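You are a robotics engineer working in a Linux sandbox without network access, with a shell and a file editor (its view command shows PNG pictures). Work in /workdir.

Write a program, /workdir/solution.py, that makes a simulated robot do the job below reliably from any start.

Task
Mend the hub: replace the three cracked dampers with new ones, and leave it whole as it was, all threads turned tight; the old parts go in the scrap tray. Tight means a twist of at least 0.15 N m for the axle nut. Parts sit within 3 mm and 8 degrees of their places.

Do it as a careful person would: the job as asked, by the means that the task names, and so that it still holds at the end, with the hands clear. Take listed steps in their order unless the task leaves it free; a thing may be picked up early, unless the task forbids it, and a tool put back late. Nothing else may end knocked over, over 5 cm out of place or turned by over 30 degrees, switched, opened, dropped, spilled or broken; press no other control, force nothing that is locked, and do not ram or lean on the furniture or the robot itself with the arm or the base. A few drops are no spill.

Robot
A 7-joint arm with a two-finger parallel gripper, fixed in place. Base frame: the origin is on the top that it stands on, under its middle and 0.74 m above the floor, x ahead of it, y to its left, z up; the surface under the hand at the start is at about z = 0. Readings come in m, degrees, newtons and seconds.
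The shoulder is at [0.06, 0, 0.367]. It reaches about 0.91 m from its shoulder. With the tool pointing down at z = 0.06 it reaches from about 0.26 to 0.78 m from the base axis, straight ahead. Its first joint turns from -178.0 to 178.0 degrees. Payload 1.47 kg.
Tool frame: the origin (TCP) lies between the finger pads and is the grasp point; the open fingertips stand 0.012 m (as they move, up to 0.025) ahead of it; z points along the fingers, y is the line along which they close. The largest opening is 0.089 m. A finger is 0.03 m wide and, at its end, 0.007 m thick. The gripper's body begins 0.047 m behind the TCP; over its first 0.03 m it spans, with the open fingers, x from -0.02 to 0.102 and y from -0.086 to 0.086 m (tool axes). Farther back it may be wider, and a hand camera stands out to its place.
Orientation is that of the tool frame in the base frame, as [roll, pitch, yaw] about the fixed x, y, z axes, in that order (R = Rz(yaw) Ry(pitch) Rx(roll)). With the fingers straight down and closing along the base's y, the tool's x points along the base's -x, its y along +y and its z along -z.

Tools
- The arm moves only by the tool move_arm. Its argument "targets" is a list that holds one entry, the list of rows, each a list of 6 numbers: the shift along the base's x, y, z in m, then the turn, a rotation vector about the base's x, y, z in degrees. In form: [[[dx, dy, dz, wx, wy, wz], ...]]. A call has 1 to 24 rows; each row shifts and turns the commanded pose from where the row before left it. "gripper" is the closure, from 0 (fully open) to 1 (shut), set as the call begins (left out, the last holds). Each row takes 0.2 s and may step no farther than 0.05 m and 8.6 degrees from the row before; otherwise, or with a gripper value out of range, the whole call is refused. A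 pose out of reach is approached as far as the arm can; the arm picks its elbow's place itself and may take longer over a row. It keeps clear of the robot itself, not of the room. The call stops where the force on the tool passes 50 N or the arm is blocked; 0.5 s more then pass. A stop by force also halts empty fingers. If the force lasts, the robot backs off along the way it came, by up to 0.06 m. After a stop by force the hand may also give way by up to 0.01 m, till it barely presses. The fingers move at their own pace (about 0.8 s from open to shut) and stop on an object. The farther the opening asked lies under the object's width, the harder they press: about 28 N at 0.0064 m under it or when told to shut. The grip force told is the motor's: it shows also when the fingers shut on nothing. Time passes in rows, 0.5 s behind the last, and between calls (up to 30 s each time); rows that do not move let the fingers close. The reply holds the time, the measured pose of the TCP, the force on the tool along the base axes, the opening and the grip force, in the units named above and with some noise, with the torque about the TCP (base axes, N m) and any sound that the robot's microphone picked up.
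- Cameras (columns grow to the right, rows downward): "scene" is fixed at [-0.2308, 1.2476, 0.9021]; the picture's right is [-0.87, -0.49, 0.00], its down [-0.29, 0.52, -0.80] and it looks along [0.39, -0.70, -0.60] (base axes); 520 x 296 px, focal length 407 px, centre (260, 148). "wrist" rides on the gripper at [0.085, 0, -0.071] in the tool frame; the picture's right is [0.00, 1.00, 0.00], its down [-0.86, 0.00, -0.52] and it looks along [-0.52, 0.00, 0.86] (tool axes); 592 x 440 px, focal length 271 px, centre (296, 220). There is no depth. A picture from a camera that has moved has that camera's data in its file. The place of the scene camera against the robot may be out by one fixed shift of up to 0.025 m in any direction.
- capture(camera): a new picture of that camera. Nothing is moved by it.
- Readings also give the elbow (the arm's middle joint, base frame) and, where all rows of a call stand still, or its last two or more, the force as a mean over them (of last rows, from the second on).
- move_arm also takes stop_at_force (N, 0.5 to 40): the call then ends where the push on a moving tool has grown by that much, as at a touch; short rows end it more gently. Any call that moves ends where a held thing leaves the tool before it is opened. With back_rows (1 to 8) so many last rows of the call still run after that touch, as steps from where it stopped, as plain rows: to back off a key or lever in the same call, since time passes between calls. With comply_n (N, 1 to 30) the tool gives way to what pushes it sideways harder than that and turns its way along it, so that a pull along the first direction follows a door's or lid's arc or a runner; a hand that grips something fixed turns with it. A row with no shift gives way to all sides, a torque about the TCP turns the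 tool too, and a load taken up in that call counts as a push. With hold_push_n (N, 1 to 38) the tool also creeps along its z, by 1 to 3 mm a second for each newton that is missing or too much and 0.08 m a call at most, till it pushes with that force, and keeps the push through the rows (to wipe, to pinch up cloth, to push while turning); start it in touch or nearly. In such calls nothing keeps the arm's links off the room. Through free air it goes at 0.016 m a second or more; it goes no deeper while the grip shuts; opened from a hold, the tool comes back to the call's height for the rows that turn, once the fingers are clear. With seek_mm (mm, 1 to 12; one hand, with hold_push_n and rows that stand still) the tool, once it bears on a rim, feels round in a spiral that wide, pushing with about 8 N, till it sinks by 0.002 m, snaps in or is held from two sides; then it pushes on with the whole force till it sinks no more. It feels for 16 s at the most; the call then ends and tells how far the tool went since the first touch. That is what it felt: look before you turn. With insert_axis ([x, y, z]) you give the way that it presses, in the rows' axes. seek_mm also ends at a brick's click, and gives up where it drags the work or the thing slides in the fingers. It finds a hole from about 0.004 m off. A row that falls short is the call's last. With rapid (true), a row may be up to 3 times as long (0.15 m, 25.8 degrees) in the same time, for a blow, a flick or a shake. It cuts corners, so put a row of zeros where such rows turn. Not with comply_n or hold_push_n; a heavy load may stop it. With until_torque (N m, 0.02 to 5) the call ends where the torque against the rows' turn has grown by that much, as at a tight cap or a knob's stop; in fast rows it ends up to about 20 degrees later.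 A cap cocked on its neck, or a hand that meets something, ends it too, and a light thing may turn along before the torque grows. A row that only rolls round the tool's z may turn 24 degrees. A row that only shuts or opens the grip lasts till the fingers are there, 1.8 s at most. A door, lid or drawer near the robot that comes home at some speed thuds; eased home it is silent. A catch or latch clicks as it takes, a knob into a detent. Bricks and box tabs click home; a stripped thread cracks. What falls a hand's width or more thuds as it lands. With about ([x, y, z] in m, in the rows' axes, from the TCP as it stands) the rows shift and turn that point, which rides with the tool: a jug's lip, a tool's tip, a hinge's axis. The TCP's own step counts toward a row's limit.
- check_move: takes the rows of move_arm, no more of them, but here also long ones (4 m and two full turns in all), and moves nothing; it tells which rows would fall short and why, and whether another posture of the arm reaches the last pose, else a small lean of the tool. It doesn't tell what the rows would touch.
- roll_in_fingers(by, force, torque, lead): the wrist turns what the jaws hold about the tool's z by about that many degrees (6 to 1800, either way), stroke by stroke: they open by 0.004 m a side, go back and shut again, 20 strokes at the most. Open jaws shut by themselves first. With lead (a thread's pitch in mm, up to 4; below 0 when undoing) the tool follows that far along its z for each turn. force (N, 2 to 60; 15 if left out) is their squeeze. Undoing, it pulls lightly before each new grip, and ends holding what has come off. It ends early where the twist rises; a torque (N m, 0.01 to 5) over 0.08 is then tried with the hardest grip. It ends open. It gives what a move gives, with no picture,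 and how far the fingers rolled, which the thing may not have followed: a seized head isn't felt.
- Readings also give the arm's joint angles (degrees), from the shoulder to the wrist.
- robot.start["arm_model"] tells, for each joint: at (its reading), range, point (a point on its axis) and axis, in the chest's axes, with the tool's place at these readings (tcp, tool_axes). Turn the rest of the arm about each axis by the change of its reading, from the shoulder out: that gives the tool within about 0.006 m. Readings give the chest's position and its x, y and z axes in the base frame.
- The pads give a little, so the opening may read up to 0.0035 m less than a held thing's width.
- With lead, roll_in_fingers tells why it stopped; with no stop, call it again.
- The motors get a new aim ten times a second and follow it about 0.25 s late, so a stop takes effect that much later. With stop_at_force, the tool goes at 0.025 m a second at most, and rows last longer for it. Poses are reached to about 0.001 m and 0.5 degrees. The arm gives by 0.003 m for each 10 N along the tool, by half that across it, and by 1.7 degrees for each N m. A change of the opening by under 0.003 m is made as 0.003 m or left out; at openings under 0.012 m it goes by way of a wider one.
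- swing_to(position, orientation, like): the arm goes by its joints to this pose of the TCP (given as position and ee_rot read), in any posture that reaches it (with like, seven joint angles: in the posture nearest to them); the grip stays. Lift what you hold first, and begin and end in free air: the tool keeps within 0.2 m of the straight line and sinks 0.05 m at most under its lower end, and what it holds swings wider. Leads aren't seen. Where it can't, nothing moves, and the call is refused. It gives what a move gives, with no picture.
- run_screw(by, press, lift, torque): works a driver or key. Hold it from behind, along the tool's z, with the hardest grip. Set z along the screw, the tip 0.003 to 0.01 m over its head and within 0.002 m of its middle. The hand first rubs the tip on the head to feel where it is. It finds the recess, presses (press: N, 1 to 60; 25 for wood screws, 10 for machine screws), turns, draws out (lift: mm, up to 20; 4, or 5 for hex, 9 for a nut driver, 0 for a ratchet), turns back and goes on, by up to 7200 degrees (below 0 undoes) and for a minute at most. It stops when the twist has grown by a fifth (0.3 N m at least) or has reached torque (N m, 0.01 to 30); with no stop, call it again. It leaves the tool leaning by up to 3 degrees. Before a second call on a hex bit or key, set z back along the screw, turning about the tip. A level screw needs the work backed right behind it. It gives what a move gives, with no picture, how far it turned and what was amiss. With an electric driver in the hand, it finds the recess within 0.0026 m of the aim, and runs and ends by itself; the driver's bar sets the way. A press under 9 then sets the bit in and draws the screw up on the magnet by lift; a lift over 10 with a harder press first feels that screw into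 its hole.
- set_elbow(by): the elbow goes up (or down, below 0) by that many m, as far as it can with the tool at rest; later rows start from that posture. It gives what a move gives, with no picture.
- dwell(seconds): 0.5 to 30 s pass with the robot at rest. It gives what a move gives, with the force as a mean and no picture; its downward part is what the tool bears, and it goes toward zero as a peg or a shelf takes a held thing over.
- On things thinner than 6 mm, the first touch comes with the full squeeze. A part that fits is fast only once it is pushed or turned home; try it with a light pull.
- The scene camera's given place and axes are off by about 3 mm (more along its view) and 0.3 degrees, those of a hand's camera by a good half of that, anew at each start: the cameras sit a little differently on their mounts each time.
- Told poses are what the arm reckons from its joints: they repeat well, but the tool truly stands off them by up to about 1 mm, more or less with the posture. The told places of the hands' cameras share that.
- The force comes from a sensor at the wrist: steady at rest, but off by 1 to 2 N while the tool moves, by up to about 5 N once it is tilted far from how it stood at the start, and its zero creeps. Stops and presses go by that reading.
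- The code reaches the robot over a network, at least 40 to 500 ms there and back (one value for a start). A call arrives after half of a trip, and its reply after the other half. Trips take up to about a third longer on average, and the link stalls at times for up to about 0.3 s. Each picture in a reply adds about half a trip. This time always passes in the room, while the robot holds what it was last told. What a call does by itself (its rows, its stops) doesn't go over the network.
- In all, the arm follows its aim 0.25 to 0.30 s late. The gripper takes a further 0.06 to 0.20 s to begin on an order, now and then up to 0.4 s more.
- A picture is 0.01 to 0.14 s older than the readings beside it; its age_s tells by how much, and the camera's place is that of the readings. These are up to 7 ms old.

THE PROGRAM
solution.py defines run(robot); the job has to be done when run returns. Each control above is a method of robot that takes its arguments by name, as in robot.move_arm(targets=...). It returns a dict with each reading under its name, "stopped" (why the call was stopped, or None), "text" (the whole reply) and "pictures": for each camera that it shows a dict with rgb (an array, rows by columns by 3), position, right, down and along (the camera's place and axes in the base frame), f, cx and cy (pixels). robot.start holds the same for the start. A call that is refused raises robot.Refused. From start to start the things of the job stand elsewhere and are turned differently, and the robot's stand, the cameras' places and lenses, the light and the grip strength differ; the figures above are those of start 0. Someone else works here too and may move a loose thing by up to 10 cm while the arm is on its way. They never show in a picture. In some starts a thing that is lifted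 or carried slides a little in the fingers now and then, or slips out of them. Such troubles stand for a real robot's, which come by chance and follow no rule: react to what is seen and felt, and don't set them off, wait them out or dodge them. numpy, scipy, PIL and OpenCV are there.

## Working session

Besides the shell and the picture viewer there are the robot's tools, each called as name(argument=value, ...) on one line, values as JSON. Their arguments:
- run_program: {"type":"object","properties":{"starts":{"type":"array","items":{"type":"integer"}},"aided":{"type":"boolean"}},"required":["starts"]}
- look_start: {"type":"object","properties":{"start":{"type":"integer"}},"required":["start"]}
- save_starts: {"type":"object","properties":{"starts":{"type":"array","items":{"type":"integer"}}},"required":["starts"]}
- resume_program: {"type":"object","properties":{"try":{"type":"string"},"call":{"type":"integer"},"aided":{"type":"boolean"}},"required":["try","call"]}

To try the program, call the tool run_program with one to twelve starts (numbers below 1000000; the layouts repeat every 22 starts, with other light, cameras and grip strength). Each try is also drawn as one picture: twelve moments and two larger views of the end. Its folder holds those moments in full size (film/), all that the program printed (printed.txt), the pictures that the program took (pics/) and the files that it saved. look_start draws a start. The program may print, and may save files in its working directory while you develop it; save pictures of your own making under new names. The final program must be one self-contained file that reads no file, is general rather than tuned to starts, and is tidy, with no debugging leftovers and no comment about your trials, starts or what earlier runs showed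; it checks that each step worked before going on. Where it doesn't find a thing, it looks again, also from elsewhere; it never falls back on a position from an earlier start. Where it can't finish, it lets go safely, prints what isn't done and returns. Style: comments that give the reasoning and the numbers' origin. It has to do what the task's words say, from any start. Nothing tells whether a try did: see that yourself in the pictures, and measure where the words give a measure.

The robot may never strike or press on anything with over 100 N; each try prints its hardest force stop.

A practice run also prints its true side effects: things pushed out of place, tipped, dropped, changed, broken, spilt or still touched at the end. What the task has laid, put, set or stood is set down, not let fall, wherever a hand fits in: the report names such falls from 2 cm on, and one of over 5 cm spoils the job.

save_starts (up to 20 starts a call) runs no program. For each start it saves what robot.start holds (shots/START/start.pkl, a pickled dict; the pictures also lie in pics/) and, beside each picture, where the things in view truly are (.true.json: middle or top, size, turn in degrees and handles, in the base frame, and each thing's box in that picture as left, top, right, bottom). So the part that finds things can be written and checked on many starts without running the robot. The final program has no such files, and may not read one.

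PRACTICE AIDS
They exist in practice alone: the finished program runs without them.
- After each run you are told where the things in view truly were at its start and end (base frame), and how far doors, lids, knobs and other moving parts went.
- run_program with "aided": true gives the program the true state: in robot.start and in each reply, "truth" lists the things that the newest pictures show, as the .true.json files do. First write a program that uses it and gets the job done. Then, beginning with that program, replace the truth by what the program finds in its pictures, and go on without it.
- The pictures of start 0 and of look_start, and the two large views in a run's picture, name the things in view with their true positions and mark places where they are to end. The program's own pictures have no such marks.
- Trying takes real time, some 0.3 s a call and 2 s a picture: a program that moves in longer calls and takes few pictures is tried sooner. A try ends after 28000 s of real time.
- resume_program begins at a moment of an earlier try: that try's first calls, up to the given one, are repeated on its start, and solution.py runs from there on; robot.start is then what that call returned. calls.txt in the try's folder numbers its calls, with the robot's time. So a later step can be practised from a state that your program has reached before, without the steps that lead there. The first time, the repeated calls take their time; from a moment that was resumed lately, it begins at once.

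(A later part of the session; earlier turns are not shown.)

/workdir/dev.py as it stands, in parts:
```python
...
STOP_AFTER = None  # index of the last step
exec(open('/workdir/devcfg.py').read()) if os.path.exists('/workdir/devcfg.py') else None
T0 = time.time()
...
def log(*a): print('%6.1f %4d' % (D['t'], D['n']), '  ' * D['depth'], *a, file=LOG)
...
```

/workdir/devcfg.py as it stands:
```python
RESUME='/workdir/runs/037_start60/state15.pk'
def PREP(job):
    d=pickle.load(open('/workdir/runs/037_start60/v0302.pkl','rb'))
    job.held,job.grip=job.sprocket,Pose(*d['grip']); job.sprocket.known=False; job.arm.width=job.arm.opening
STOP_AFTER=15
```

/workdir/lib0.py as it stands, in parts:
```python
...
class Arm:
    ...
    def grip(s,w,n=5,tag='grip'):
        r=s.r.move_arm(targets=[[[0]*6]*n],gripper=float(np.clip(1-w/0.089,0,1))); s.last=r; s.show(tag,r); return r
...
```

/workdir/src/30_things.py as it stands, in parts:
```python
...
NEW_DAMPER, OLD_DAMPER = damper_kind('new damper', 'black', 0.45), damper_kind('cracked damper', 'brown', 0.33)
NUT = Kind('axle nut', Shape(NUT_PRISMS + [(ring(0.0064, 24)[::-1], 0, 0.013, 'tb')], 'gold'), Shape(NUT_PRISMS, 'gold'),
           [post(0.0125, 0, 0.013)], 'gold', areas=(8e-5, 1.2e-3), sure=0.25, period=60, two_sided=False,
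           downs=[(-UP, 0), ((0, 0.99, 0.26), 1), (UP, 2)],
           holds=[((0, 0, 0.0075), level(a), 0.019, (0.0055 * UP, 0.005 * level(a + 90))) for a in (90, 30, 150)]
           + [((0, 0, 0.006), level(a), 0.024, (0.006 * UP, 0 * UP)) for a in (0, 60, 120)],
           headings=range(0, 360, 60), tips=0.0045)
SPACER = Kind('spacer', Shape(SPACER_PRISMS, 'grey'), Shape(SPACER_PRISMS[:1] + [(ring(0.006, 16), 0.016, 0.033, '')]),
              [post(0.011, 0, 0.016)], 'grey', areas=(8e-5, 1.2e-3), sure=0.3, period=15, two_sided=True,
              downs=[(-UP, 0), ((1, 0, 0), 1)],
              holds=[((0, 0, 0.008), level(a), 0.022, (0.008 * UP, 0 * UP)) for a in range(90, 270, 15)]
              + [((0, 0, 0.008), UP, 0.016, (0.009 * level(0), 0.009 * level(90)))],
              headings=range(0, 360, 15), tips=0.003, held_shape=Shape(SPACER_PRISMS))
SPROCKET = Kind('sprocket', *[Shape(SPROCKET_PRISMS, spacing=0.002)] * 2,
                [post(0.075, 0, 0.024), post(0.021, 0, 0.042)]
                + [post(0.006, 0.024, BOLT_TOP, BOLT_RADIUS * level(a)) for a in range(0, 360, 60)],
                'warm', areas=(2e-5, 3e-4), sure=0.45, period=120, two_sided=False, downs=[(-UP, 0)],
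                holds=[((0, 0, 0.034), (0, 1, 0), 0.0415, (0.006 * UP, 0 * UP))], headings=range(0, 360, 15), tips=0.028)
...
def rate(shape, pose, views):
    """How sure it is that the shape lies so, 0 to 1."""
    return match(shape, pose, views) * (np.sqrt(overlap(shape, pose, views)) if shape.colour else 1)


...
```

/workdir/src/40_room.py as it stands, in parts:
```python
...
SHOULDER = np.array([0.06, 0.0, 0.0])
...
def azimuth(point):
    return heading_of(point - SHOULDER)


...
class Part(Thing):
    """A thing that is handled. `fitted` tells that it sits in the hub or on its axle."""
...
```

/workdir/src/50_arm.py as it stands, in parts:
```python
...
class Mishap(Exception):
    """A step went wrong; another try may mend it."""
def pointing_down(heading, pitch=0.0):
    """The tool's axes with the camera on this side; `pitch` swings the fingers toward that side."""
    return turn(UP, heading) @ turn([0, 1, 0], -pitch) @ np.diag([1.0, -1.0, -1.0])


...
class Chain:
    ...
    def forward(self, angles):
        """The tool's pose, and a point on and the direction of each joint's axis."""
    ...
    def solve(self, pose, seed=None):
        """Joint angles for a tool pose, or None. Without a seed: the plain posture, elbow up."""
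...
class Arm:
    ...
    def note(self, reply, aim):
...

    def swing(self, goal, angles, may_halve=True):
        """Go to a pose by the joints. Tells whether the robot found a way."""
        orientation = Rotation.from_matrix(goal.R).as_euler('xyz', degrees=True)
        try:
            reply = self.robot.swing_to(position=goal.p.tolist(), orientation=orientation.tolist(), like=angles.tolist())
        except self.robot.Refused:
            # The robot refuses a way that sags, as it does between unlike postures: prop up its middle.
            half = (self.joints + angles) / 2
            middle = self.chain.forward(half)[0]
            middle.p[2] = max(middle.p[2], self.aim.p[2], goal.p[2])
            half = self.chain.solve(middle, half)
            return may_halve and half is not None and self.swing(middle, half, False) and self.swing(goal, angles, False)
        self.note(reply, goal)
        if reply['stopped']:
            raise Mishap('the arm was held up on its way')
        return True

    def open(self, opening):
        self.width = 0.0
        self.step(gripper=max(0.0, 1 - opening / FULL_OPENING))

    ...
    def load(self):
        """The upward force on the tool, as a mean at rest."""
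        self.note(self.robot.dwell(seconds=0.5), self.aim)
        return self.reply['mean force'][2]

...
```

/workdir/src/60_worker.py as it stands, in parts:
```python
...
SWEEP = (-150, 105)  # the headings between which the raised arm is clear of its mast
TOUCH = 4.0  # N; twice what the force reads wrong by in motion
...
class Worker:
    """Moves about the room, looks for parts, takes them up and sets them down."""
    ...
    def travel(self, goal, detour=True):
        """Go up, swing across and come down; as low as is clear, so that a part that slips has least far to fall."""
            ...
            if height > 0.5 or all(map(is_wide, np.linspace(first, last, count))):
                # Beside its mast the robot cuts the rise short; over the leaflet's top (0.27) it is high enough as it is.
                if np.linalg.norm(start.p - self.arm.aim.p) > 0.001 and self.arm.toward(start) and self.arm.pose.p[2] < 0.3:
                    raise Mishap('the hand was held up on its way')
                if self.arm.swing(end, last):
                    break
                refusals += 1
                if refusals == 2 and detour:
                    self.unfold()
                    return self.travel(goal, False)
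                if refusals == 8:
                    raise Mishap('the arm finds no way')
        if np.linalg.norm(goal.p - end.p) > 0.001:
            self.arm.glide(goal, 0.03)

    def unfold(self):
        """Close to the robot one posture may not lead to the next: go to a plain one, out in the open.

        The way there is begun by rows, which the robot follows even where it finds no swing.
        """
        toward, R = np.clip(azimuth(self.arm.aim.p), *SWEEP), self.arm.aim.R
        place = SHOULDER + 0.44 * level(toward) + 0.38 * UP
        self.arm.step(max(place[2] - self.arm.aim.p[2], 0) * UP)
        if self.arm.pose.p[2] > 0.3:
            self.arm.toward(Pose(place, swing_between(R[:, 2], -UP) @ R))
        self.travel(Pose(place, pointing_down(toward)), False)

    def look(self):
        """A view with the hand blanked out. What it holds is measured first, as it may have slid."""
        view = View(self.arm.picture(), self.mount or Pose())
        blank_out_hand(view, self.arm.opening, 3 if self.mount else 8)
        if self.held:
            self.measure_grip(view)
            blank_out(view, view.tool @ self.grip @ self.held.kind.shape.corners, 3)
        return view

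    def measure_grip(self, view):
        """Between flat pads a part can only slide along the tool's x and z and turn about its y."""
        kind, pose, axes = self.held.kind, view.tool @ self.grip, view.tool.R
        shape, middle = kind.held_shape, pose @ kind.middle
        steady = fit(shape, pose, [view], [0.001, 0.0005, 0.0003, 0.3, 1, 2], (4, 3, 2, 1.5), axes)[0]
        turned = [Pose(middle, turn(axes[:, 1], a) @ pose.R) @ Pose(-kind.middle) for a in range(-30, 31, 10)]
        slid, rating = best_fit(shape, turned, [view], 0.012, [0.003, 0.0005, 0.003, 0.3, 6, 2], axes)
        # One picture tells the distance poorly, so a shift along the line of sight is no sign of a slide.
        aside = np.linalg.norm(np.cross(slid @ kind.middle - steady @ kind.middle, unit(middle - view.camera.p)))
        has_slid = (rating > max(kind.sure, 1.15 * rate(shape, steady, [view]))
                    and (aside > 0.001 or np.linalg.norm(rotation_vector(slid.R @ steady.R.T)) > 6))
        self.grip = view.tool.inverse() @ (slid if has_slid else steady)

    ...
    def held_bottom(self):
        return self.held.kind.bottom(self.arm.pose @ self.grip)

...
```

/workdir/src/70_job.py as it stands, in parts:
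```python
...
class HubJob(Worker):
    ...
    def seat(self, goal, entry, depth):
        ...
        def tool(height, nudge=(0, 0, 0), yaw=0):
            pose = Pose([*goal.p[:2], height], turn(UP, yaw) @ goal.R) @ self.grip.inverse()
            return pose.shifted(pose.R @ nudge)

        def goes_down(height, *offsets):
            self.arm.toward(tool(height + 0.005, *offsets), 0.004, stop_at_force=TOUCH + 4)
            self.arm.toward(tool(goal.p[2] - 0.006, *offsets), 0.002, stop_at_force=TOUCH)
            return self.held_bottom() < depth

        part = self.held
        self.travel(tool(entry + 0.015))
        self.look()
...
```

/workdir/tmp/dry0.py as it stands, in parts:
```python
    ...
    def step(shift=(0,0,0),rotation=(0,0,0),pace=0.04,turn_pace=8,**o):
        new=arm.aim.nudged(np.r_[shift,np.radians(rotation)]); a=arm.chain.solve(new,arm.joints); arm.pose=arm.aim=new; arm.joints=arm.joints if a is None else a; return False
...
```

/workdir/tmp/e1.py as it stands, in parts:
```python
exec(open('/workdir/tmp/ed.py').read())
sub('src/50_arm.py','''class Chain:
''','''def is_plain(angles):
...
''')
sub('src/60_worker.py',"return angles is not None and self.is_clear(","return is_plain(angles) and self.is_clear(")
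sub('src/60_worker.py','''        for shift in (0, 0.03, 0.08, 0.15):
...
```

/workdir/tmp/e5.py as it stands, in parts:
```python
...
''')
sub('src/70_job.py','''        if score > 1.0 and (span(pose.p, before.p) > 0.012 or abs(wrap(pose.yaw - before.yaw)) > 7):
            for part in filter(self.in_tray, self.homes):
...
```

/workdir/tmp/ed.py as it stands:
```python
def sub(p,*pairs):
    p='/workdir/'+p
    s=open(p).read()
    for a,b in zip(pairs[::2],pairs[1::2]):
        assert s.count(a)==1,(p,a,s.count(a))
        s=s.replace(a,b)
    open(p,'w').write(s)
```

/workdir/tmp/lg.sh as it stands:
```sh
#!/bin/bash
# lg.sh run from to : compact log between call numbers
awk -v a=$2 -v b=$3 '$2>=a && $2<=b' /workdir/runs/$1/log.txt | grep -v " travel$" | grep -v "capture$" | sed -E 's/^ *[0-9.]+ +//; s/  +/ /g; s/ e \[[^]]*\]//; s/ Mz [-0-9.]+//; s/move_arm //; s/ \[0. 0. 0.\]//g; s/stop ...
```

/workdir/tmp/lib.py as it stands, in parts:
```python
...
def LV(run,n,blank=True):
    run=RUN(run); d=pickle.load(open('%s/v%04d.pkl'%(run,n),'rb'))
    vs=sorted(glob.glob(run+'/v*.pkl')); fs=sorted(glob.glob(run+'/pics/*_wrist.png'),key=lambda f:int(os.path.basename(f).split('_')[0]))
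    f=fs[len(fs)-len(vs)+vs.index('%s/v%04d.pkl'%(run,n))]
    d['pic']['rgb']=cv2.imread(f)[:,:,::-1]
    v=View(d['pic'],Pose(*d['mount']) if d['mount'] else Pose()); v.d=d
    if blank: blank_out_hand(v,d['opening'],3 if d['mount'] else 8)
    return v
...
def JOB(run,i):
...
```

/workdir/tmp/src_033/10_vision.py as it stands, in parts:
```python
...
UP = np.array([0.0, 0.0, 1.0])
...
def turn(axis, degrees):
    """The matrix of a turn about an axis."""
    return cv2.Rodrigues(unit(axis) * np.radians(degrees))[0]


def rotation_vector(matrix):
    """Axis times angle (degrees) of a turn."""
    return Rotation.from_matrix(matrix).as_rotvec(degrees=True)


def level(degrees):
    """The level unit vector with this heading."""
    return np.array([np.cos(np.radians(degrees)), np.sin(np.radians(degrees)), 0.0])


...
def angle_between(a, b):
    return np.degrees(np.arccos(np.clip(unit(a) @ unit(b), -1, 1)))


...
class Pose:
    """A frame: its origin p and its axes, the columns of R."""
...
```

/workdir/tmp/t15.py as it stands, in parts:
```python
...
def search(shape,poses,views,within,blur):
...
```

```bash
cd /workdir && python3 - <<'E'
exec(open('/workdir/tmp/lib.py').read())
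import re
from scipy.spatial.transform import Slerp
job=JOB('037_start60',15); c=job.arm.chain
def path(a,b,tag):
    a,b=np.array(a,float),np.array(b,float)
    T=[c.forward(q)[0] for q in np.linspace(a,b,21)]; P=np.array([t.p for t in T])
    d=P[-1]-P[0]; t=np.clip((P-P[0])@d/(d@d+1e-9),0,1); dev=np.linalg.norm(P-P[0]-t[:,None]*d,axis=1).max()
    ups=[t.R.T@UP for t in T]
    print(tag,'dev %.3f sink %.3f'%(dev,min(P[0,2],P[-1,2])-P[:,2].min()),'tilt',[int(180-t.tilt) for t in T[::4]],'up-change',[int(angle_between(u,ups[0])) for u in ups[::4]],'turn %d'%np.linalg.norm(rotation_vector(T[-1].R@T[0].R.T)))
s=[91,7,-35,146,-80,-34,-97]
path(s,[79,17,11,109,-4,55,-165],'REF'); path(s,[85,12,-12,127,-43,10,-130],'REF')
s=[95,23,-24,78,-170,-79,10]
path(s,[81,-7,0,116,0,71,0],'REF'); path(s,[88,8,-12,97,-85,-4,5],'REF'); path(s,[61,5,0,153,0,23,0],'REF'); path(s,[76,14,-8,112,-94,-27,13],'OK ')
path([76,14,-8,112,-94,-27,13],[61,5,0,153,0,23,0],'REF')
s=2*np.array([-22,10,-19,137,-36,62,73])-[-3,11,-33,158,-70,60,165]
path(s,[-3,11,-33,158,-70,60,165],'REF'); path(s,[-22,10,-19,137,-36,62,73],'OK '); path([-22,10,-19,137,-36,62,73],[-3,11,-33,158,-70,60,165],'OK ')
s=2*np.array([83,25,11,127,68,40,-42])-[80,24,11,136,127,44,-165]
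path(s,[80,24,11,136,127,44,-165],'REF'); path(s,[83,25,11,127,68,40,-42],'OK '); path([83,25,11,127,68,40,-42],[80,24,11,136,127,44,-165],'OK ')
s=2*np.array([86,-5,-16,128,-40,23,-49])-[81,-7,0,116,0,71,0]
path(s,[86,-5,-16,128,-40,23,-49],'REF');path(s,[81,-7,0,116,0,71,0],'REF')
E
awk '$2>=322 && $2<=326' runs/037_start60/log.txt | sed -E 's/  +/ /g' | cut -c1-150 | uniq | tail -22
```

```text
REF dev 0.126 sink 0.004 tilt [43, 41, 37, 29, 16, 0] up-change [0, 15, 26, 33, 39, 44] turn 46
REF dev 0.007 sink 0.000 tilt [43, 42, 41, 40, 38, 35] up-change [0, 8, 15, 21, 26, 30] turn 31
REF dev 0.314 sink 0.000 tilt [2, 44, 72, 70, 41, 0] up-change [0, 42, 70, 70, 42, 2] turn 160
REF dev 0.103 sink 0.002 tilt [2, 24, 44, 61, 72, 75] up-change [0, 22, 42, 59, 70, 74] turn 104
REF dev 0.181 sink 0.000 tilt [2, 34, 54, 52, 31, 0] up-change [0, 33, 54, 53, 32, 1] turn 179
OK  dev 0.066 sink 0.012 tilt [2, 18, 32, 44, 52, 55] up-change [0, 16, 31, 43, 52, 55] turn 91
REF dev 0.105 sink 0.000 tilt [55, 53, 45, 32, 16, 0] up-change [0, 9, 18, 29, 42, 56] turn 113
REF dev 0.018 sink 0.000 tilt [9, 22, 35, 46, 55, 62] up-change [0, 18, 36, 52, 64, 71] turn 126
OK  dev 0.008 sink 0.000 tilt [9, 15, 22, 28, 35, 40] up-change [0, 9, 18, 28, 36, 44] turn 73
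OK  dev 0.002 sink 0.000 tilt [40, 46, 51, 55, 59, 62] up-change [0, 12, 24, 36, 47, 58] turn 63
REF dev 0.040 sink 0.010 tilt [10, 23, 36, 47, 55, 61] up-change [0, 15, 32, 49, 63, 71] turn 135
OK  dev 0.009 sink 0.003 tilt [10, 17, 23, 30, 36, 42] up-change [0, 7, 15, 24, 32, 41] turn 75
OK  dev 0.010 sink 0.000 tilt [42, 47, 52, 55, 58, 61] up-change [0, 14, 28, 43, 58, 71] turn 77
REF dev 0.019 sink 0.000 tilt [52, 52, 51, 48, 45, 40] up-change [0, 6, 14, 22, 31, 38] turn 87
REF dev 0.116 sink 0.000 tilt [52, 51, 45, 34, 18, 0] up-change [0, 14, 31, 45, 53, 52] turn 166
 809.1 324 REFUSED swing_to it found no way there; nothing [0.27 0.52 0.38] [140. 8. 147.] [ 86. -5. -16. 128. -40. 23. -49.]
 809.1 324 REFUSED swing_to it found no way there; nothing [0.13 0.43 0.38] [180. 0. 81.] [ 81. -7. 0. 116. -0. 71. -0.]
 809.1 324 REFUSED swing_to it found no way there; nothing [0.27 0.52 0.38] [140. 8. 147.] [ 86. -5. -16. 128. -40. 23. -49.]
 809.1 324 REFUSED swing_to it found no way there; nothing [0.13 0.43 0.38] [180. 0. 81.] [ 81. -7. 0. 116. -0. 71. -0.]
 809.1 324 REFUSED swing_to it found no way there; nothing [0.27 0.52 0.38] [140. 8. 147.] [ 86. -5. -16. 128. -40. 23. -49.]
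 809.1 324 REFUSED swing_to it found no way there; nothing [0.13 0.43 0.38] [180. 0. 81.] [ 81. -7. 0. 116. -0. 71. -0.]
 809.1 324 REFUSED swing_to it found no way there; nothing [0.27 0.52 0.38] [140. 8. 147.] [ 86. -5. -16. 128. -40. 23. -49.]
 809.1 324 MISHAP the arm finds no way
 809.1 324 recover
 818.4 325 . move_arm gripper=1.0 d=1x [0. 0. 0.] [0. 0. 0.] -> [133.1 452.9 270.2] e [0.1 0.4 0.2] F [0.83, 0.13, -6.8] Mz 0.1 w 0.0416 ff 27.5 
 818.4 325 set_down
 818.4 325 REFUSED swing_to it found no way there; nothing [0.28 0.34 0.12] [180. -0. 57.] [ 57. 12. -0. 143. -0. 25. 0.]
 818.4 325 REFUSED swing_to it found no way there; nothing [0.29 0.45 0.27] [148. -1. 146.] [ 55. -2. 7. 144. -17. 6. -68.]
 818.4 325 REFUSED swing_to it found no way there; nothing [0.28 0.34 0.12] [180. -0. 57.] [ 57. 12. -0. 143. -0. 25. 0.]
 818.4 325 REFUSED swing_to it found no way there; nothing [0.29 0.45 0.27] [148. -1. 146.] [ 55. -2. 7. 144. -17. 6. -68.]
 818.4 325 REFUSED swing_to it found no way there; nothing [0.13 0.43 0.38] [180. 0. 81.] [ 81. -7. 0. 116. -0. 71. -0.]
 818.4 325 REFUSED swing_to it found no way there; nothing [0.27 0.52 0.38] [140. 8. 147.] [ 86. -5. -16. 128. -40. 23. -49.]
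 818.4 325 REFUSED swing_to it found no way there; nothing [0.13 0.43 0.38] [180. 0. 81.] [ 81. -7. 0. 116. -0. 71. -0.]
 818.4 325 REFUSED swing_to it found no way there; nothing [0.27 0.52 0.38] [140. 8. 147.] [ 86. -5. -16. 128. -40. 23. -49.]
 818.4 325 REFUSED swing_to it found no way there; nothing [0.13 0.43 0.38] [180. 0. 81.] [ 81. -7. 0. 116. -0. 71. -0.]
 818.4 325 REFUSED swing_to it found no way there; nothing [0.27 0.52 0.38] [140. 8. 147.] [ 86. -5. -16. 128. -40. 23. -49.]
 826.5 326 . swing_to dq=0 q=[81, -7, 0, 116, 0, 71, 0] -> [130.3 434.8 380.1] e [0.2 0.4 0.1] F [0.3, -0.3, -6.0] Mz 0.0 w 0.0416 ff 27.0 
```

```bash
cd /workdir && python3 - <<'E'
import glob,re,numpy as np
for f in sorted(glob.glob('runs/03[3-7]*/log.txt')):
    prev=None; out=[]
    for l in open(f):
        m=re.search(r'(\d+)\s+\. swing_to dq=(\d+) q=(\[[^]]*\]).* ff ([\d.]+)',l)
        if m:
            q=eval(m.group(3)); held=float(m.group(4))>10
            if prev and (q[5]<10 or prev[5]<10): out.append('%s%d>%d(J5 %d>%d)'%('H' if held else 'e',prev[5],q[5],prev[4],q[4]))
            prev=q
    if out: print(f[5:16],' '.join(out[:9]))
E
```

```text
033_start48 H33>9(J5 0>-1) e9>46(J5 -1>1)
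033_start49 H49>2(J5 -4>-6) e2>17(J5 -6>0)
033_start52 H32>-9(J5 3>-2) e-9>36(J5 -2>12)
033_start53 H65>-40(J5 -10>-1) e-40>61(J5 -1>0)
036_start49 H50>9(J5 -3>-3) e9>26(J5 -3>-2) H17>-21(J5 2>3) e-21>27(J5 3>0)
036_start58 H36>7(J5 -10>0) e7>45(J5 0>-2)
037_start56 H47>7(J5 -4>-3) e7>25(J5 -3>1) H28>-10(J5 10>-40) e-10>27(J5 -40>0)
037_start59 H36>4(J5 10>0) e4>38(J5 0>0)
037_start60 e49>-58(J5 -2>-59) H-58>71(J5 -59>0)
037_start61 H36>-15(J5 -8>-4) e-15>22(J5 -4>0)
037_start62 H34>-3(J5 -1>-2) e-3>30(J5 -2>-1)
037_start63 H64>-29(J5 32>0) e-29>69(J5 0>-2)
037_start64 H54>3(J5 -6>-1) e3>20(J5 -1>-1)
037_start65 H42>-5(J5 -10>-1) e-5>26(J5 -1>0)
037_start67 H54>-4(J5 -1>-2) e-4>15(J5 -2>0)
```

```bash
cd /workdir && cat >> devcfg.py <<'E'
def EXTRA(job):
    arm=job.arm; arm.step(0.176*UP); a=arm.joints.copy(); b=np.array([79,17,11,109,-4,55,-165.]); print(a.round())
    def go(q,like=True):
        p=arm.chain.forward(q)[0]; o=Rotation.from_matrix(p.R).as_euler('xyz',degrees=True)
        try:
            r=arm.robot.swing_to(position=p.p.tolist(),orientation=o.tolist(),**(dict(like=q.tolist()) if like else {})); arm.note(r,p); print('ok',q.round(),arm.joints.round()); return True
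        except arm.robot.Refused as e: print('REF',q.round(),str(e)[:150]); return False
    for u in (0.5,0.4,0.3,0.2,0.1):
        if go(a+u*(b-a)): break
    for v in np.arange(u+0.1,1.01,0.1):
        if go(b): break
        go(a+v*(b-a))
E
```

```text
(no output)
```

resume_program(try="037_start60", call=301, aided=true)

```text
start 60: the program ran to its end; ended at 626 s after 7 calls; force stops 0; side effects: hub sprocket is still touched; picture: runs/044_start60/film.png
truly, at the start (base frame, m): rear hub middle [0.072, 0.534, 0.066], turned 16.0 degrees; rear sprocket middle [0.072, 0.534, 0.077], turned 106.0 degrees; spacer collar middle [0.072, 0.534, 0.106], turned 16.0 degrees; new damper middle [-0.077, 0.307, 0.021], turned 91.0 degrees; new damper middle [-0.003, 0.353, 0.021], turned -82.0 degrees; new damper middle [-0.029, 0.433, 0.021], turned -132.0 degrees; axle nut middle [0.072, 0.534, 0.12], turned 16.0 degrees; hub scrap top [0.255, 0.653, 0.004], turned 39.0 degrees; scrap tray middle [0.255, 0.653, 0.018], turned 39.0 degrees; parts board middle [-0.053, 0.346, 0.005], turned 43.0 degrees
truly, at the end (base frame, m): rear hub middle [0.072, 0.534, 0.066], turned 16.0 degrees; rear sprocket middle [0.07, 0.53, 0.217], turned 107.0 degrees; spacer collar middle [0.312, 0.523, 0.008], turned -15.0 degrees; new damper middle [0.062, 0.569, 0.058], turned 106.0 degrees; new damper middle [0.108, 0.526, 0.058], turned -15.0 degrees; new damper middle [0.046, 0.507, 0.058], turned -134.0 degrees; axle nut middle [0.191, 0.43, 0.007], turned 133.0 degrees; cracked damper middle [0.279, 0.674, 0.016], turned 102.0 degrees; cracked damper middle [0.257, 0.632, 0.016], turned -137.0 degrees; cracked damper middle [0.208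, 0.618, 0.016], turned -134.0 degrees; hub scrap top [0.255, 0.654, 0.004], turned 39.0 degrees; leaflet middle [-0.074, 0.701, 0.133], turned 43.0 degrees; scrap tray middle [0.255, 0.654, 0.018], turned 39.0 degrees; parts board middle [-0.053, 0.346, 0.005], turned 43.0 degrees
[ 90.   2. -34. 141. -97. -32. -78.]
REF [  84.    9.  -11.  125.  -51.   11. -122.] it found no way there; nothing moved
REF [  86.    8.  -16.  128.  -60.    3. -113.] it found no way there; nothing moved
ok [  87.    6.  -20.  131.  -69.   -6. -104.] [  84.    7.  -18.  130.  -73.   -6. -101.]
REF [  79.   17.   11.  109.   -4.   55. -165.] it found no way there; nothing moved
ok [  86.    8.  -16.  128.  -60.    3. -113.] [  82.    8.  -12.  128.  -60.    3. -113.]
ok [  79.   17.   11.  109.   -4.   55. -165.] [  77.   17.   13.  109.   -5.   55. -164.]
```

```bash
cd /workdir && python3 - <<'E'
import re
exec(open('/workdir/tmp/ed.py').read())
s=open('src/60_worker.py').read()
a=s.index("    def unfold(self):"); b=s.index("    def look(self):")
open('src/60_worker.py','w').write(s[:a]+s[b:])
sub('src/60_worker.py', """                    self.unfold()
""", """                    # Close to the robot one posture may not lead to the next: go by a plain one, out in the open.
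                    toward = np.clip(azimuth(self.arm.aim.p), *SWEEP)
                    self.travel(Pose(SHOULDER + 0.44 * level(toward) + 0.38 * UP, pointing_down(toward)), False)
""")
s=open('src/50_arm.py').read()
a=s.index("    def swing(self, goal"); b=s.index("    def open(self, opening):")
open('src/50_arm.py','w').write(s[:a]+'''    def swing_once(self, goal, angles):
        """Go to a pose by the joints. Tells whether the robot found a way."""
        orientation = Rotation.from_matrix(goal.R).as_euler('xyz', degrees=True)
        try:
            reply = self.robot.swing_to(position=goal.p.tolist(), orientation=orientation.tolist(), like=angles.tolist())
        except self.robot.Refused:
            return False
        self.note(reply, goal)
        if reply['stopped']:
            raise Mishap('the arm was held up on its way')
        return True

    def swing(self, goal, angles):
        """Swing at one go if the robot will. Between unlike postures it takes only stages, kept from sagging."""
        def goes_part_way(share):
            posture = self.joints + share * (angles - self.joints)
            stage = self.chain.forward(posture)[0]
            stage.p[2] = max(stage.p[2], self.aim.p[2], goal.p[2])
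            posture = self.chain.solve(stage, posture)
            return posture is not None and self.swing_once(stage, posture)

        for _ in range(8):
            if self.swing_once(goal, angles):
                return True
            if not any(map(goes_part_way, (0.5, 0.3, 0.15))):
                break
        return False

'''+s[b:])
E
./build.sh; python3 - <<'E'
s=open('/workdir/devcfg.py').read(); open('/workdir/devcfg.py','w').write(s[:s.index('def EXTRA')])
E
```

```text
2007 solution.py
```

resume_program(try="037_start60", call=301, aided=true)

```text
start 60: the program ran to its end; ended at 647 s after 16 calls; force stops 0; side effects: none; picture: runs/045_start60/film.png
truly, at the start (base frame, m): rear hub middle [0.072, 0.534, 0.066], turned 16.0 degrees; rear sprocket middle [0.072, 0.534, 0.077], turned 106.0 degrees; spacer collar middle [0.072, 0.534, 0.106], turned 16.0 degrees; new damper middle [-0.077, 0.307, 0.021], turned 91.0 degrees; new damper middle [-0.003, 0.353, 0.021], turned -82.0 degrees; new damper middle [-0.029, 0.433, 0.021], turned -132.0 degrees; axle nut middle [0.072, 0.534, 0.12], turned 16.0 degrees; hub scrap top [0.255, 0.653, 0.004], turned 39.0 degrees; scrap tray middle [0.255, 0.653, 0.018], turned 39.0 degrees; parts board middle [-0.053, 0.346, 0.005], turned 43.0 degrees
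truly, at the end (base frame, m): rear hub middle [0.072, 0.534, 0.066], turned 16.0 degrees; rear sprocket middle [0.072, 0.533, 0.077], turned 107.0 degrees; spacer collar middle [0.312, 0.523, 0.008], turned -15.0 degrees; axle nut middle [0.191, 0.43, 0.007], turned 133.0 degrees; cracked damper middle [0.279, 0.674, 0.016], turned 102.0 degrees; cracked damper middle [0.257, 0.632, 0.016], turned -137.0 degrees; cracked damper middle [0.208, 0.618, 0.016], turned -134.0 degrees; hub scrap top [0.255, 0.654, 0.004], turned 39.0 degrees; leaflet middle [-0.074, 0.701, 0.133], turned 43.0 degrees; scrap tray middle [0.255, 0.654, 0.018], turned 39.0 degrees; parts board middle [-0.053, 0.346, 0.005], turned 43.0 degrees
#266 REF
```

```bash
cd /workdir && tmp/lg.sh 037_start61 226 233 150 | grep -v "best_fit"; echo; tmp/lg.sh 037_start62 347 354 150| grep -v "best_fit"; echo;  tmp/lg.sh 037_start65 203 210 150| grep -v "best_fit"
```

```text
226 = (307.4 164.5 4.0 | y-145.9 t0.0) TRUTH d=[-0.6 -0.5 -0.1] yaw -146.0 tilt 0
226 #### STEP 12 fit a new damper
226 fit_part new damper
226 locate_part new damper
226 take_for_seating new damper
226 pinch new damper
226 choose_grasp new damper 0
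226 = (7.5 -0.0 38.0 | y-0.0 t180.0) w 0.053 open 0.069
227 . swing_to dq=0 q=[72, 55, 0, 71, 0, 54, 107] -> [274.6 633.7 107.5] F[-0.4, -0.4, -0.3] w 0.0676 ff 0.0 
228 . gripper=0.22 d=1x -> [274.7 633.6 107.3] F[-0.23, -0.23, -0.19] w 0.0676 ff 0.1 
228 confirm new damper
229 = (268.6 637.7 9.0 | y-36.1 t0.0) TRUTH d=[-0.4 -0.3 -0.1] yaw -36.0 tilt 0
230 . saf=4.0 d=6x [ -0.1 0.1 -25. ] [ 0. 0. -0.1] -> [274.6 633.5 81.8] F[-0.2, 0.2, 0.3] w 0.0676 ff 0.1 
231 . saf=4.0 d=9x [ 0. 0. -35.] -> [274.7 633.4 47. ] F[0.1, -0.1, -0.1] w 0.0676 ff 0.1 
232 . gripper=1.0 d=1x -> [274.6 633.1 46.7] F[0.03, -0.16, 0.01] w 0.0 ff 21.2 
232 MISHAP the jaws missed the new damper
232 recover
233 . gripper=0.82 d=1x -> [274.6 633.1 46.7] F[0.02, -0.14, 0.01] w 0.0159 ff 0.0 

347 . swing_to dq=2 q=[47, 8, 2, 141, 0, 31, 1] -> [325.3 311. 150.2] F[0.8, -0.2, -0.7] w 0.0374 ff 0.1 
348 . d=3x [ 0. 0. -60.5] -> [326.5 310.9 89.7] F[0.5, -0.1, -0.5] w 0.0374 ff 0.1 
349 . gripper=0.61 d=1x -> [325.4 310.7 89.4] F[0.36, -0.29, -0.82] w 0.0349 ff 0.1 
349 confirm axle nut
350 = (325.7 310.5 0.0 | y169.4 t0.0) TRUTH d=[-0.3 -0.5 -0.5] yaw -11.0 tilt 0
351 . saf=4.0 d=6x [ -0.1 0.1 -25. ] [0. 0. 0.6] -> [325.6 311.2 64.8] F[0.6, -0.3, -0.5] w 0.0349 ff 0.1 
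352 . saf=4.0 d=9x [ 0. 0. -35.] -> [326.3 310.9 29.8] F[0.5, -0.1, -0.6] w 0.0349 ff 0.0 
353 . gripper=1.0 d=1x -> [326.1 310.9 29.7] F[0.5, -0.3, -0.6] w 0.0 ff 22.6 
353 MISHAP the jaws missed the axle nut
353 recover
354 . gripper=0.82 d=1x -> [326.1 310.9 29.6] F[0.48, -0.29, -0.59] w 0.0158 ff 0.1 

203 = (746.0 343.7 9.0 | y-101.0 t0.0) TRUTH d=[ 0. -0.3 -0.1] yaw -101.0 tilt 0
204 . saf=4.0 d=5x [ 8.1 -1.9 -23.5] -> [731.9 346.5 73.2] F[0.6, 0.3, 0.2] w 0.0436 ff 0.0 
205 . saf=4.0 d=9x [ 11.8 -2.3 -32.9] -> [743.7 344.1 40. ] F[0.0, 0.0, 0.1] w 0.0436 ff 0.1 
206 . gripper=1.0 d=1x -> [743.7 344.3 40. ] F[0.01, 0.33, 0.26] w 0.0268 ff 28.0 
206 lift new damper 0.044
208 !!!! DROP new damper z21 r300
209 . d=3x [ 0. 0. 35.] -> [743.3 344.5 51.7] F[-0.01, -0.07, 0.23] w 0.0268 ff 28.1 
209 MISHAP the hand was held up on its way
209 recover
210 . gripper=1.0 d=1x -> [743.3 344.5 51.7] F[-0.07, 0.04, 0.31] w 0.0268 ff 27.9 
210 fit_part new damper
210 locate_part new damper
210 take_for_seating new damper
210 can_seat
210 = False
210 set_down
```

```bash
cd /workdir && tmp/lg.sh 037_start56 355 530 130 | grep -E "STEP|MISHAP|DROP|TRUTH|^[0-9]+ seat|above goal|find |set_down" | cut -c1-125; tmp/lg.sh 037_start56 384 400 150 | grep -v "held_bottom"
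```

```text
356 = (39.3 640.8 0.0 | y16.2 t0.0) TRUTH d=[-0.7 -0.2 0. ] yaw 16.0 tilt 0
360 MISHAP the part slipped
363 find sprocket
369 = rating 0.82 (39.3 638.2 0.0 | y75.4 t0.0) TRUTH d=[0.3 0.2 0. ] yaw 15.0 tilt 0
369 = (39.3 638.2 0.0 | y75.4 t0.0) TRUTH d=[0.3 0.2 0. ] yaw 15.0 tilt 0
372 = (39.1 638.3 0.0 | y75.4 t0.0) TRUTH d=[0.1 0.3 0. ] yaw 15.0 tilt 0
377 = (-0.76 0.08 51.57 | [-0.1 0.2 -0. ]) rate 0.80 TRUTH d=[ 0.3 -0.3 -0.4] yaw 15.0 tilt 0
377 seat 0.131 0.058
381 = (-0.78 0.08 51.55 | [-0.1 0.2 -0.1]) rate 0.77 TRUTH d=[-0.1 -0.2 0.2] yaw -72.0 tilt 0
402 set_down
406 = (-0.97 -0.24 51.67 | [-0.2 0.3 -0.1]) rate 0.23 TRUTH d=[-0.4 -0.1 6.6] yaw -7.0 tilt 0
411 = (24.6 430.7 0.0 | y53.2 t0.0) TRUTH d=[-0.4 -0.3 0. ] yaw -7.0 tilt 0
411 MISHAP the sprocket does not go in
415 = (24.7 431.3 0.0 | y53.2 t0.0) TRUTH d=[-0.3 0.3 0. ] yaw -7.0 tilt 0
420 = (-1.02 0.09 51.52 | [-0.2 0.4 0.1]) rate 0.81 TRUTH d=[-0.1 0.2 0.3] yaw -7.0 tilt 0
420 seat 0.131 0.058
424 = (-0.43 -0.09 51.64 | [-0.2 0.5 -0.1]) rate 0.14 TRUTH d=[-0.2 -0.4 7. ] yaw -75.0 tilt 0
441 MISHAP the part slipped
449 = True (289.3 358.5 56.0 | y-11.6 t0.0) TRUTH d=[-0.7 0.5 0. ] yaw -11.0 tilt 0
457 = (-0.15 0.17 51.65 | [-0.3 0.6 -0.4]) rate 0.77 TRUTH d=[-0.4 0.3 0.3] yaw -11.0 tilt 1
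457 seat 0.131 0.058
461 = (-0.15 0.17 51.65 | [-0.3 0.6 -0.4]) rate 0.76 TRUTH d=[ 0.2 -0. 0.4] yaw -12.0 tilt 0
482 set_down
486 = (0.17 0.21 51.77 | [-0.4 1. 0.5]) rate 0.74 TRUTH d=[-0.5 0.3 0.7] yaw 19.0 tilt 1
491 = (24.5 431.5 0.0 | y19.0 t0.0) TRUTH d=[-0.5 0.5 0. ] yaw 19.0 tilt 0
491 MISHAP the sprocket does not go in
495 = (24.4 431.5 0.0 | y19.0 t0.0) TRUTH d=[-0.6 0.5 0. ] yaw 19.0 tilt 0
500 = (-1.21 -0.01 51.84 | [ 0.1 -0.1 -0.1]) rate 0.74 TRUTH d=[ 0.1 -0.4 -0.5] yaw 19.0 tilt 0
500 seat 0.131 0.058
504 = (-1.15 -0.00 51.81 | [ 0.1 -0.1 -0.1]) rate 0.77 TRUTH d=[-0.5 -0.1 -0.2] yaw -12.0 tilt 0
509 = above goal 0.2
512 = True (289.3 358.5 56.0 | y-11.6 t0.0) TRUTH d=[0.3 0.5 0. ] yaw -12.0 tilt 0
512 #### STEP 16 put the spacer back
517 = (129.9 521.0 0.0 | y6.2 t0.0) TRUTH d=[-0.1 0. 0. ] yaw -84.0 tilt 0
522 = (-0.86 0.10 28.08 | [ 0.2 -1.8 0.2]) rate 0.57 TRUTH d=[-0.3 0.1 -0.3] yaw -84.0 tilt 0
522 seat 0.131 0.1
526 = (-0.63 -0.01 27.85 | [ 0.2 -1.6 0.1]) rate 0.65 TRUTH d=[0. 0.5 0.2] yaw -108.0 tilt 2
528 = above goal 0.6
384 . saf=4.0 d=20x [ 0. 0. -39.1] -> [290. 358.6 111.7] F[0.4, -0.5, -4.8] w 0.0417 ff 28.0 stopped in row 17: TOUCH as was asked
384 = 60.1
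384 = 60.1
384 = 60.1
385 . d=4x [ 0. 0. 14.9] -> [290.1 358.2 126.5] F[0.3, -0.4, -6.3] w 0.0417 ff 27.8 
386 . saf=8.0 d=8x [-0.8 0.5 0. ] [ 0. 0. 60.] -> [289. 359.1 126.2] F[1.3, -1.1, -6.6] w 0.0411 ff 26.4 
387 . saf=4.0 d=13x [ 0. 0. -25.] -> [289.3 359.1 122.7] F[0.7, -0.3, -5.9] w 0.0411 ff 27.1 stopped in row 4: TOUCH as was asked
387 = 71.1
387 = 71.1
388 . d=1x [0. 0. 3.9] -> [289.5 359.3 127.3] F[0.5, -0.1, -6.2] w 0.0411 ff 26.7 
389 . saf=8.0 d=8x [ 0.8 -0.5 0. ] [ 0. 0. -60.] -> [289.9 359. 127.3] F[0.5, -0.5, -6.0] w 0.0411 ff 26.6 
390 . saf=4.0 d=13x [ 0. 0. -25.] -> [290.4 358.7 115.2] F[0.7, -0.8, -5.1] w 0.0411 ff 27.6 stopped in row 9: TOUCH as was asked
390 = 63.6
390 = 63.6
391 . d=3x [ 0. 0. 11.4] -> [289.8 358.3 126.8] F[0.3, -0.7, -6.5] w 0.0411 ff 27.0 
392 . saf=8.0 d=8x [-0.9 0.5 0. ] [ 0. 0. 62.5] -> [289.3 358.9 126. ] F[0.4, -0.1, -6.2] w 0.0411 ff 26.9 
393 . saf=4.0 d=13x [ 0. 0. -25.] -> [289.5 359.1 124.9] F[0.8, -0.3, -5.7] w 0.0411 ff 27.1 stopped in row 3: TOUCH as was asked
393 = 73.3
393 = 73.3
394 . d=1x [0. 0. 1.7] -> [289.1 359.2 126. ] F[0.4, 0.0, -6.3] w 0.0411 ff 26.8 
395 . saf=8.0 d=8x [ 0.9 -0.5 0. ] [ 0. 0. -60.] -> [290.2 359.1 127.2] F[0.6, -0.3, -6.2] w 0.0411 ff 27.1 
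396 . saf=4.0 d=13x [ 0. 0. -25.] -> [289.8 358.6 115.3] F[0.6, -0.2, -6.2] w 0.0411 ff 26.7 stopped in row 7: TOUCH as was asked
396 = 63.7
396 = 63.7
397 . d=3x [ 0. 0. 11.3] -> [289.8 359.4 126.8] F[0.8, -0.1, -6.4] w 0.0411 ff 26.8 
398 . saf=8.0 d=7x [-0.8 0.5 0. ] [ 0. 0. 55.] -> [289.3 359.4 127. ] F[0.6, -0.5, -6.7] w 0.0411 ff 26.6 
399 . saf=4.0 d=13x [ 0. 0. -25.] -> [289.3 359.3 111.3] F[0.0, -0.4, -5.9] w 0.0411 ff 26.8 stopped in row 10: TOUCH as was asked
399 = 59.7
399 = 59.7
400 . d=4x [ 0. 0. 15.3] -> [288.9 359.2 126.1] F[0.5, -0.3, -6.5] w 0.0411 ff 27.1 
```

```bash
cd /workdir && tmp/lg.sh 037_start56 461 472 130 | grep -v "held_bottom" | uniq;  tmp/lg.sh 037_start56 406 406 130;  tmp/lg.sh 037_start56 424 428 130| grep -v "held_bottom" | uniq
```

```text
461 measure_grip
461 best_fit (289.2 358.9 146.4 | y-11.8 t0.2) rating 0.76
461 = (-0.15 0.17 51.65 | [-0.3 0.6 -0.4]) rate 0.76 TRUTH d=[ 0.2 -0. 0.4] yaw -12.0 tilt 0
461 can_seat
461 = True
462 . saf=8.0 d=3x [ 0. 0. -10.] -> [289.6 359.3 187.7] F[0.1, -0.2, -6.0] w 0.0417 ff 27.5 
463 . saf=4.0 d=24x [ 0. 0. -48.] -> [289.4 359.1 139.7] F[0.7, -0.5, -6.1] w 0.0417 ff 27.8 
464 . saf=4.0 d=19x [ 0. 0. -38.] -> [289.5 359.1 117.6] F[0.6, -0.3, -6.2] w 0.0417 ff 27.8 stopped in row 13: TOUCH as was asked
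464 = 65.9
465 . d=3x [0. 0. 9.1] -> [290.3 359.1 126.7] F[0.7, -0.4, -6.5] w 0.0417 ff 27.8 
466 . saf=8.0 d=8x [ 0.3 -0.7 0. ] [ 0. 0. -60.] -> [290.3 358.8 126.8] F[0.8, 0.0, -6.6] w 0.0417 ff 27.3 
467 . saf=4.0 d=13x [ 0. 0. -25.] -> [289.7 358.2 111.6] F[0.6, -0.4, -6.0] w 0.0417 ff 27.5 stopped in row 10: TOUCH as was asked
467 = 59.9
468 . d=4x [ 0. 0. 15.1] -> [289.7 358.8 126.4] F[0.7, -0.1, -6.5] w 0.0417 ff 27.3 
469 . saf=8.0 d=8x [-0.3 0.7 0. ] [ 0. 0. 60.] -> [289.6 359.2 126.8] F[0.6, -0.4, -6.0] w 0.0417 ff 27.2 
470 . saf=4.0 d=13x [ 0. 0. -25.] -> [289.5 359. 117.3] F[0.5, -0.3, -6.5] w 0.0417 ff 27.4 stopped in row 7: TOUCH as was asked
470 = 65.6
471 . d=3x [0. 0. 9.4] -> [289.3 358.7 126.6] F[0.6, 0.1, -6.4] w 0.0417 ff 27.7 
472 . saf=8.0 d=8x [ 0.3 -0.6 0. ] [ 0. 0. -57.5] -> [289.5 358.7 126.9] F[0.7, -0.2, -6.3] w 0.0417 ff 27.7 
406 measure_grip
406 best_fit (23.4 432.5 57.5 | y51.4 t1.8) rating 0.38
406 = (-0.97 -0.24 51.67 | [-0.2 0.3 -0.1]) rate 0.23 TRUTH d=[-0.4 -0.1 6.6] yaw -7.0 tilt 0
424 measure_grip
424 best_fit (289.0 359.7 143.7 | y-12.1 t1.5) rating 0.40
424 = (-0.43 -0.09 51.64 | [-0.2 0.5 -0.1]) rate 0.14 TRUTH d=[-0.2 -0.4 7. ] yaw -75.0 tilt 0
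424 can_seat
424 = True
425 . saf=8.0 d=3x [-0.1 -0.4 -9.9] [-0.1 0.1 -0.2] -> [290.2 359.3 187.7] F[0.7, -0.3, -6.3] w 0.0411 ff 27.3 
426 . saf=4.0 d=24x [ 0. 0. -48.] -> [290. 359. 139.8] F[0.6, 0.0, -6.6] w 0.0411 ff 27.6 
427 . saf=4.0 d=19x [ 0. 0. -38.] -> [290. 359.3 118.6] F[0.7, -0.5, -5.7] w 0.0411 ff 26.6 stopped in row 13: TOUCH as was asked
427 = 66.9
428 . d=3x [0. 0. 8.1] -> [290.1 359.1 126.2] F[0.4, -0.4, -6.2] w 0.0411 ff 27.3 
```

```bash
cd /workdir && python3 - <<'E'
exec(open('/workdir/tmp/ed.py').read())
sub('src/60_worker.py', """        turned = [Pose(middle, turn(axes[:, 1], a) @ pose.R) @ Pose(-kind.middle) for a in range(-30, 31, 10)]
""", """        turned = [Pose(middle - sunk * UP, turn(axes[:, 1], angle) @ pose.R) @ Pose(-kind.middle)
                  for angle in range(-30, 31, 10) for sunk in (0, 0.005, 0.01)]
""")
sub('src/70_job.py', """            self.arm.toward(tool(goal.p[2] - 0.006, *offsets), 0.002, stop_at_force=TOUCH)
            return self.held_bottom() < depth

        part = self.held
""", """            self.arm.toward(tool(goal.p[2] - 0.006, *offsets), 0.002, stop_at_force=push)
            # A part that seems to stand high may have slid down in the fingers.
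            if self.held_bottom() > depth:
                self.look()
            return self.held_bottom() < depth

        part = self.held
        # The sprocket's lugs may rub in the dampers' slots; a light part would turn in the fingers under more than a touch.
        push = 3 * TOUCH if part is self.sprocket else TOUCH
""")
E
./build.sh; cat > tmp/grips.py <<'E'
exec(open('/workdir/tmp/lib.py').read())
K={k.name:k for k in (NUT,SPACER,SPROCKET,NEW_DAMPER,OLD_DAMPER)}; N={'spacer':'spacer collar','sprocket':'rear sprocket'}
res={}
for run in sys.argv[1:]:
  for r in sorted(glob.glob('/workdir/runs/%s*'%run)):
    for f in sorted(glob.glob(r+'/v*.pkl')):
        d=pickle.load(open(f,'rb'))
        if not d['held'] or not d['truth']: continue
        v=LV(r,d['n']); k=K[d['held']]; w=Worker.__new__(Worker); w.held=Part(k); w.grip=Pose(*d['grip']); g0=w.grip
        t0=time.time(); w.measure_grip(v); dt=time.time()-t0
        c=[t for t in d['truth'] if t['name']==N.get(k.name,k.name) and 'centre' in t]
        if not c: continue
        m=v.tool@w.grip@k.middle; e=min((m-t['centre'] for t in c),key=np.linalg.norm)*1000
        res.setdefault(k.name,[]).append((np.linalg.norm(e),dt)); mv=np.linalg.norm(w.grip@k.middle-g0@k.middle)*1000
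        if np.linalg.norm(e)>2 or mv>2.5: print(r[-11:],d['n'],k.name,e.round(1),'moved %.1f rate %.2f'%(mv,rate(k.held_shape,v.tool@w.grip,[v])))
for k,v in res.items(): v=np.array(v); print(k,len(v),'err med %.2f max %.2f'%(np.median(v[:,0]),v[:,0].max()),'dt %.1f'%v[:,1].mean())
E
(python3 tmp/grips.py 037_start5 036 > tmp/g1.txt & python3 tmp/grips.py 037_start6 > tmp/g2.txt; wait); cat tmp/g1.txt tmp/g2.txt
```

```text
2013 solution.py
037_start56 115 spacer [-0.7 -4.8 -7.1] moved 11.3 rate 0.54
037_start56 406 sprocket [-0.1  0.1  0.4] moved 6.3 rate 0.77
037_start56 424 sprocket [-0.3 -0.7 -0. ] moved 7.2 rate 0.79
036_start49 354 axle nut [-1.1 -1.7 -2.1] moved 8.6 rate 0.75
036_start49 358 axle nut [ 1.6 -0.5 -2.2] moved 0.0 rate 0.61
axle nut 27 err med 0.78 max 2.93 dt 0.6
spacer 24 err med 0.71 max 8.65 dt 0.5
sprocket 32 err med 0.59 max 0.99 dt 1.6
cracked damper 36 err med 0.78 max 1.32 dt 0.7
new damper 55 err med 0.84 max 1.98 dt 0.7
037_start60 217 new damper [-0.3 -0.6 -0.4] moved 10.2 rate 0.85
037_start65 214 new damper [1.  0.8 1.3] moved 10.6 rate 0.85
axle nut 39 err med 0.79 max 1.57 dt 0.6
spacer 31 err med 0.58 max 1.22 dt 0.5
sprocket 36 err med 0.59 max 1.09 dt 1.5
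cracked damper 50 err med 0.77 max 1.58 dt 0.7
new damper 71 err med 0.84 max 1.83 dt 0.7
```

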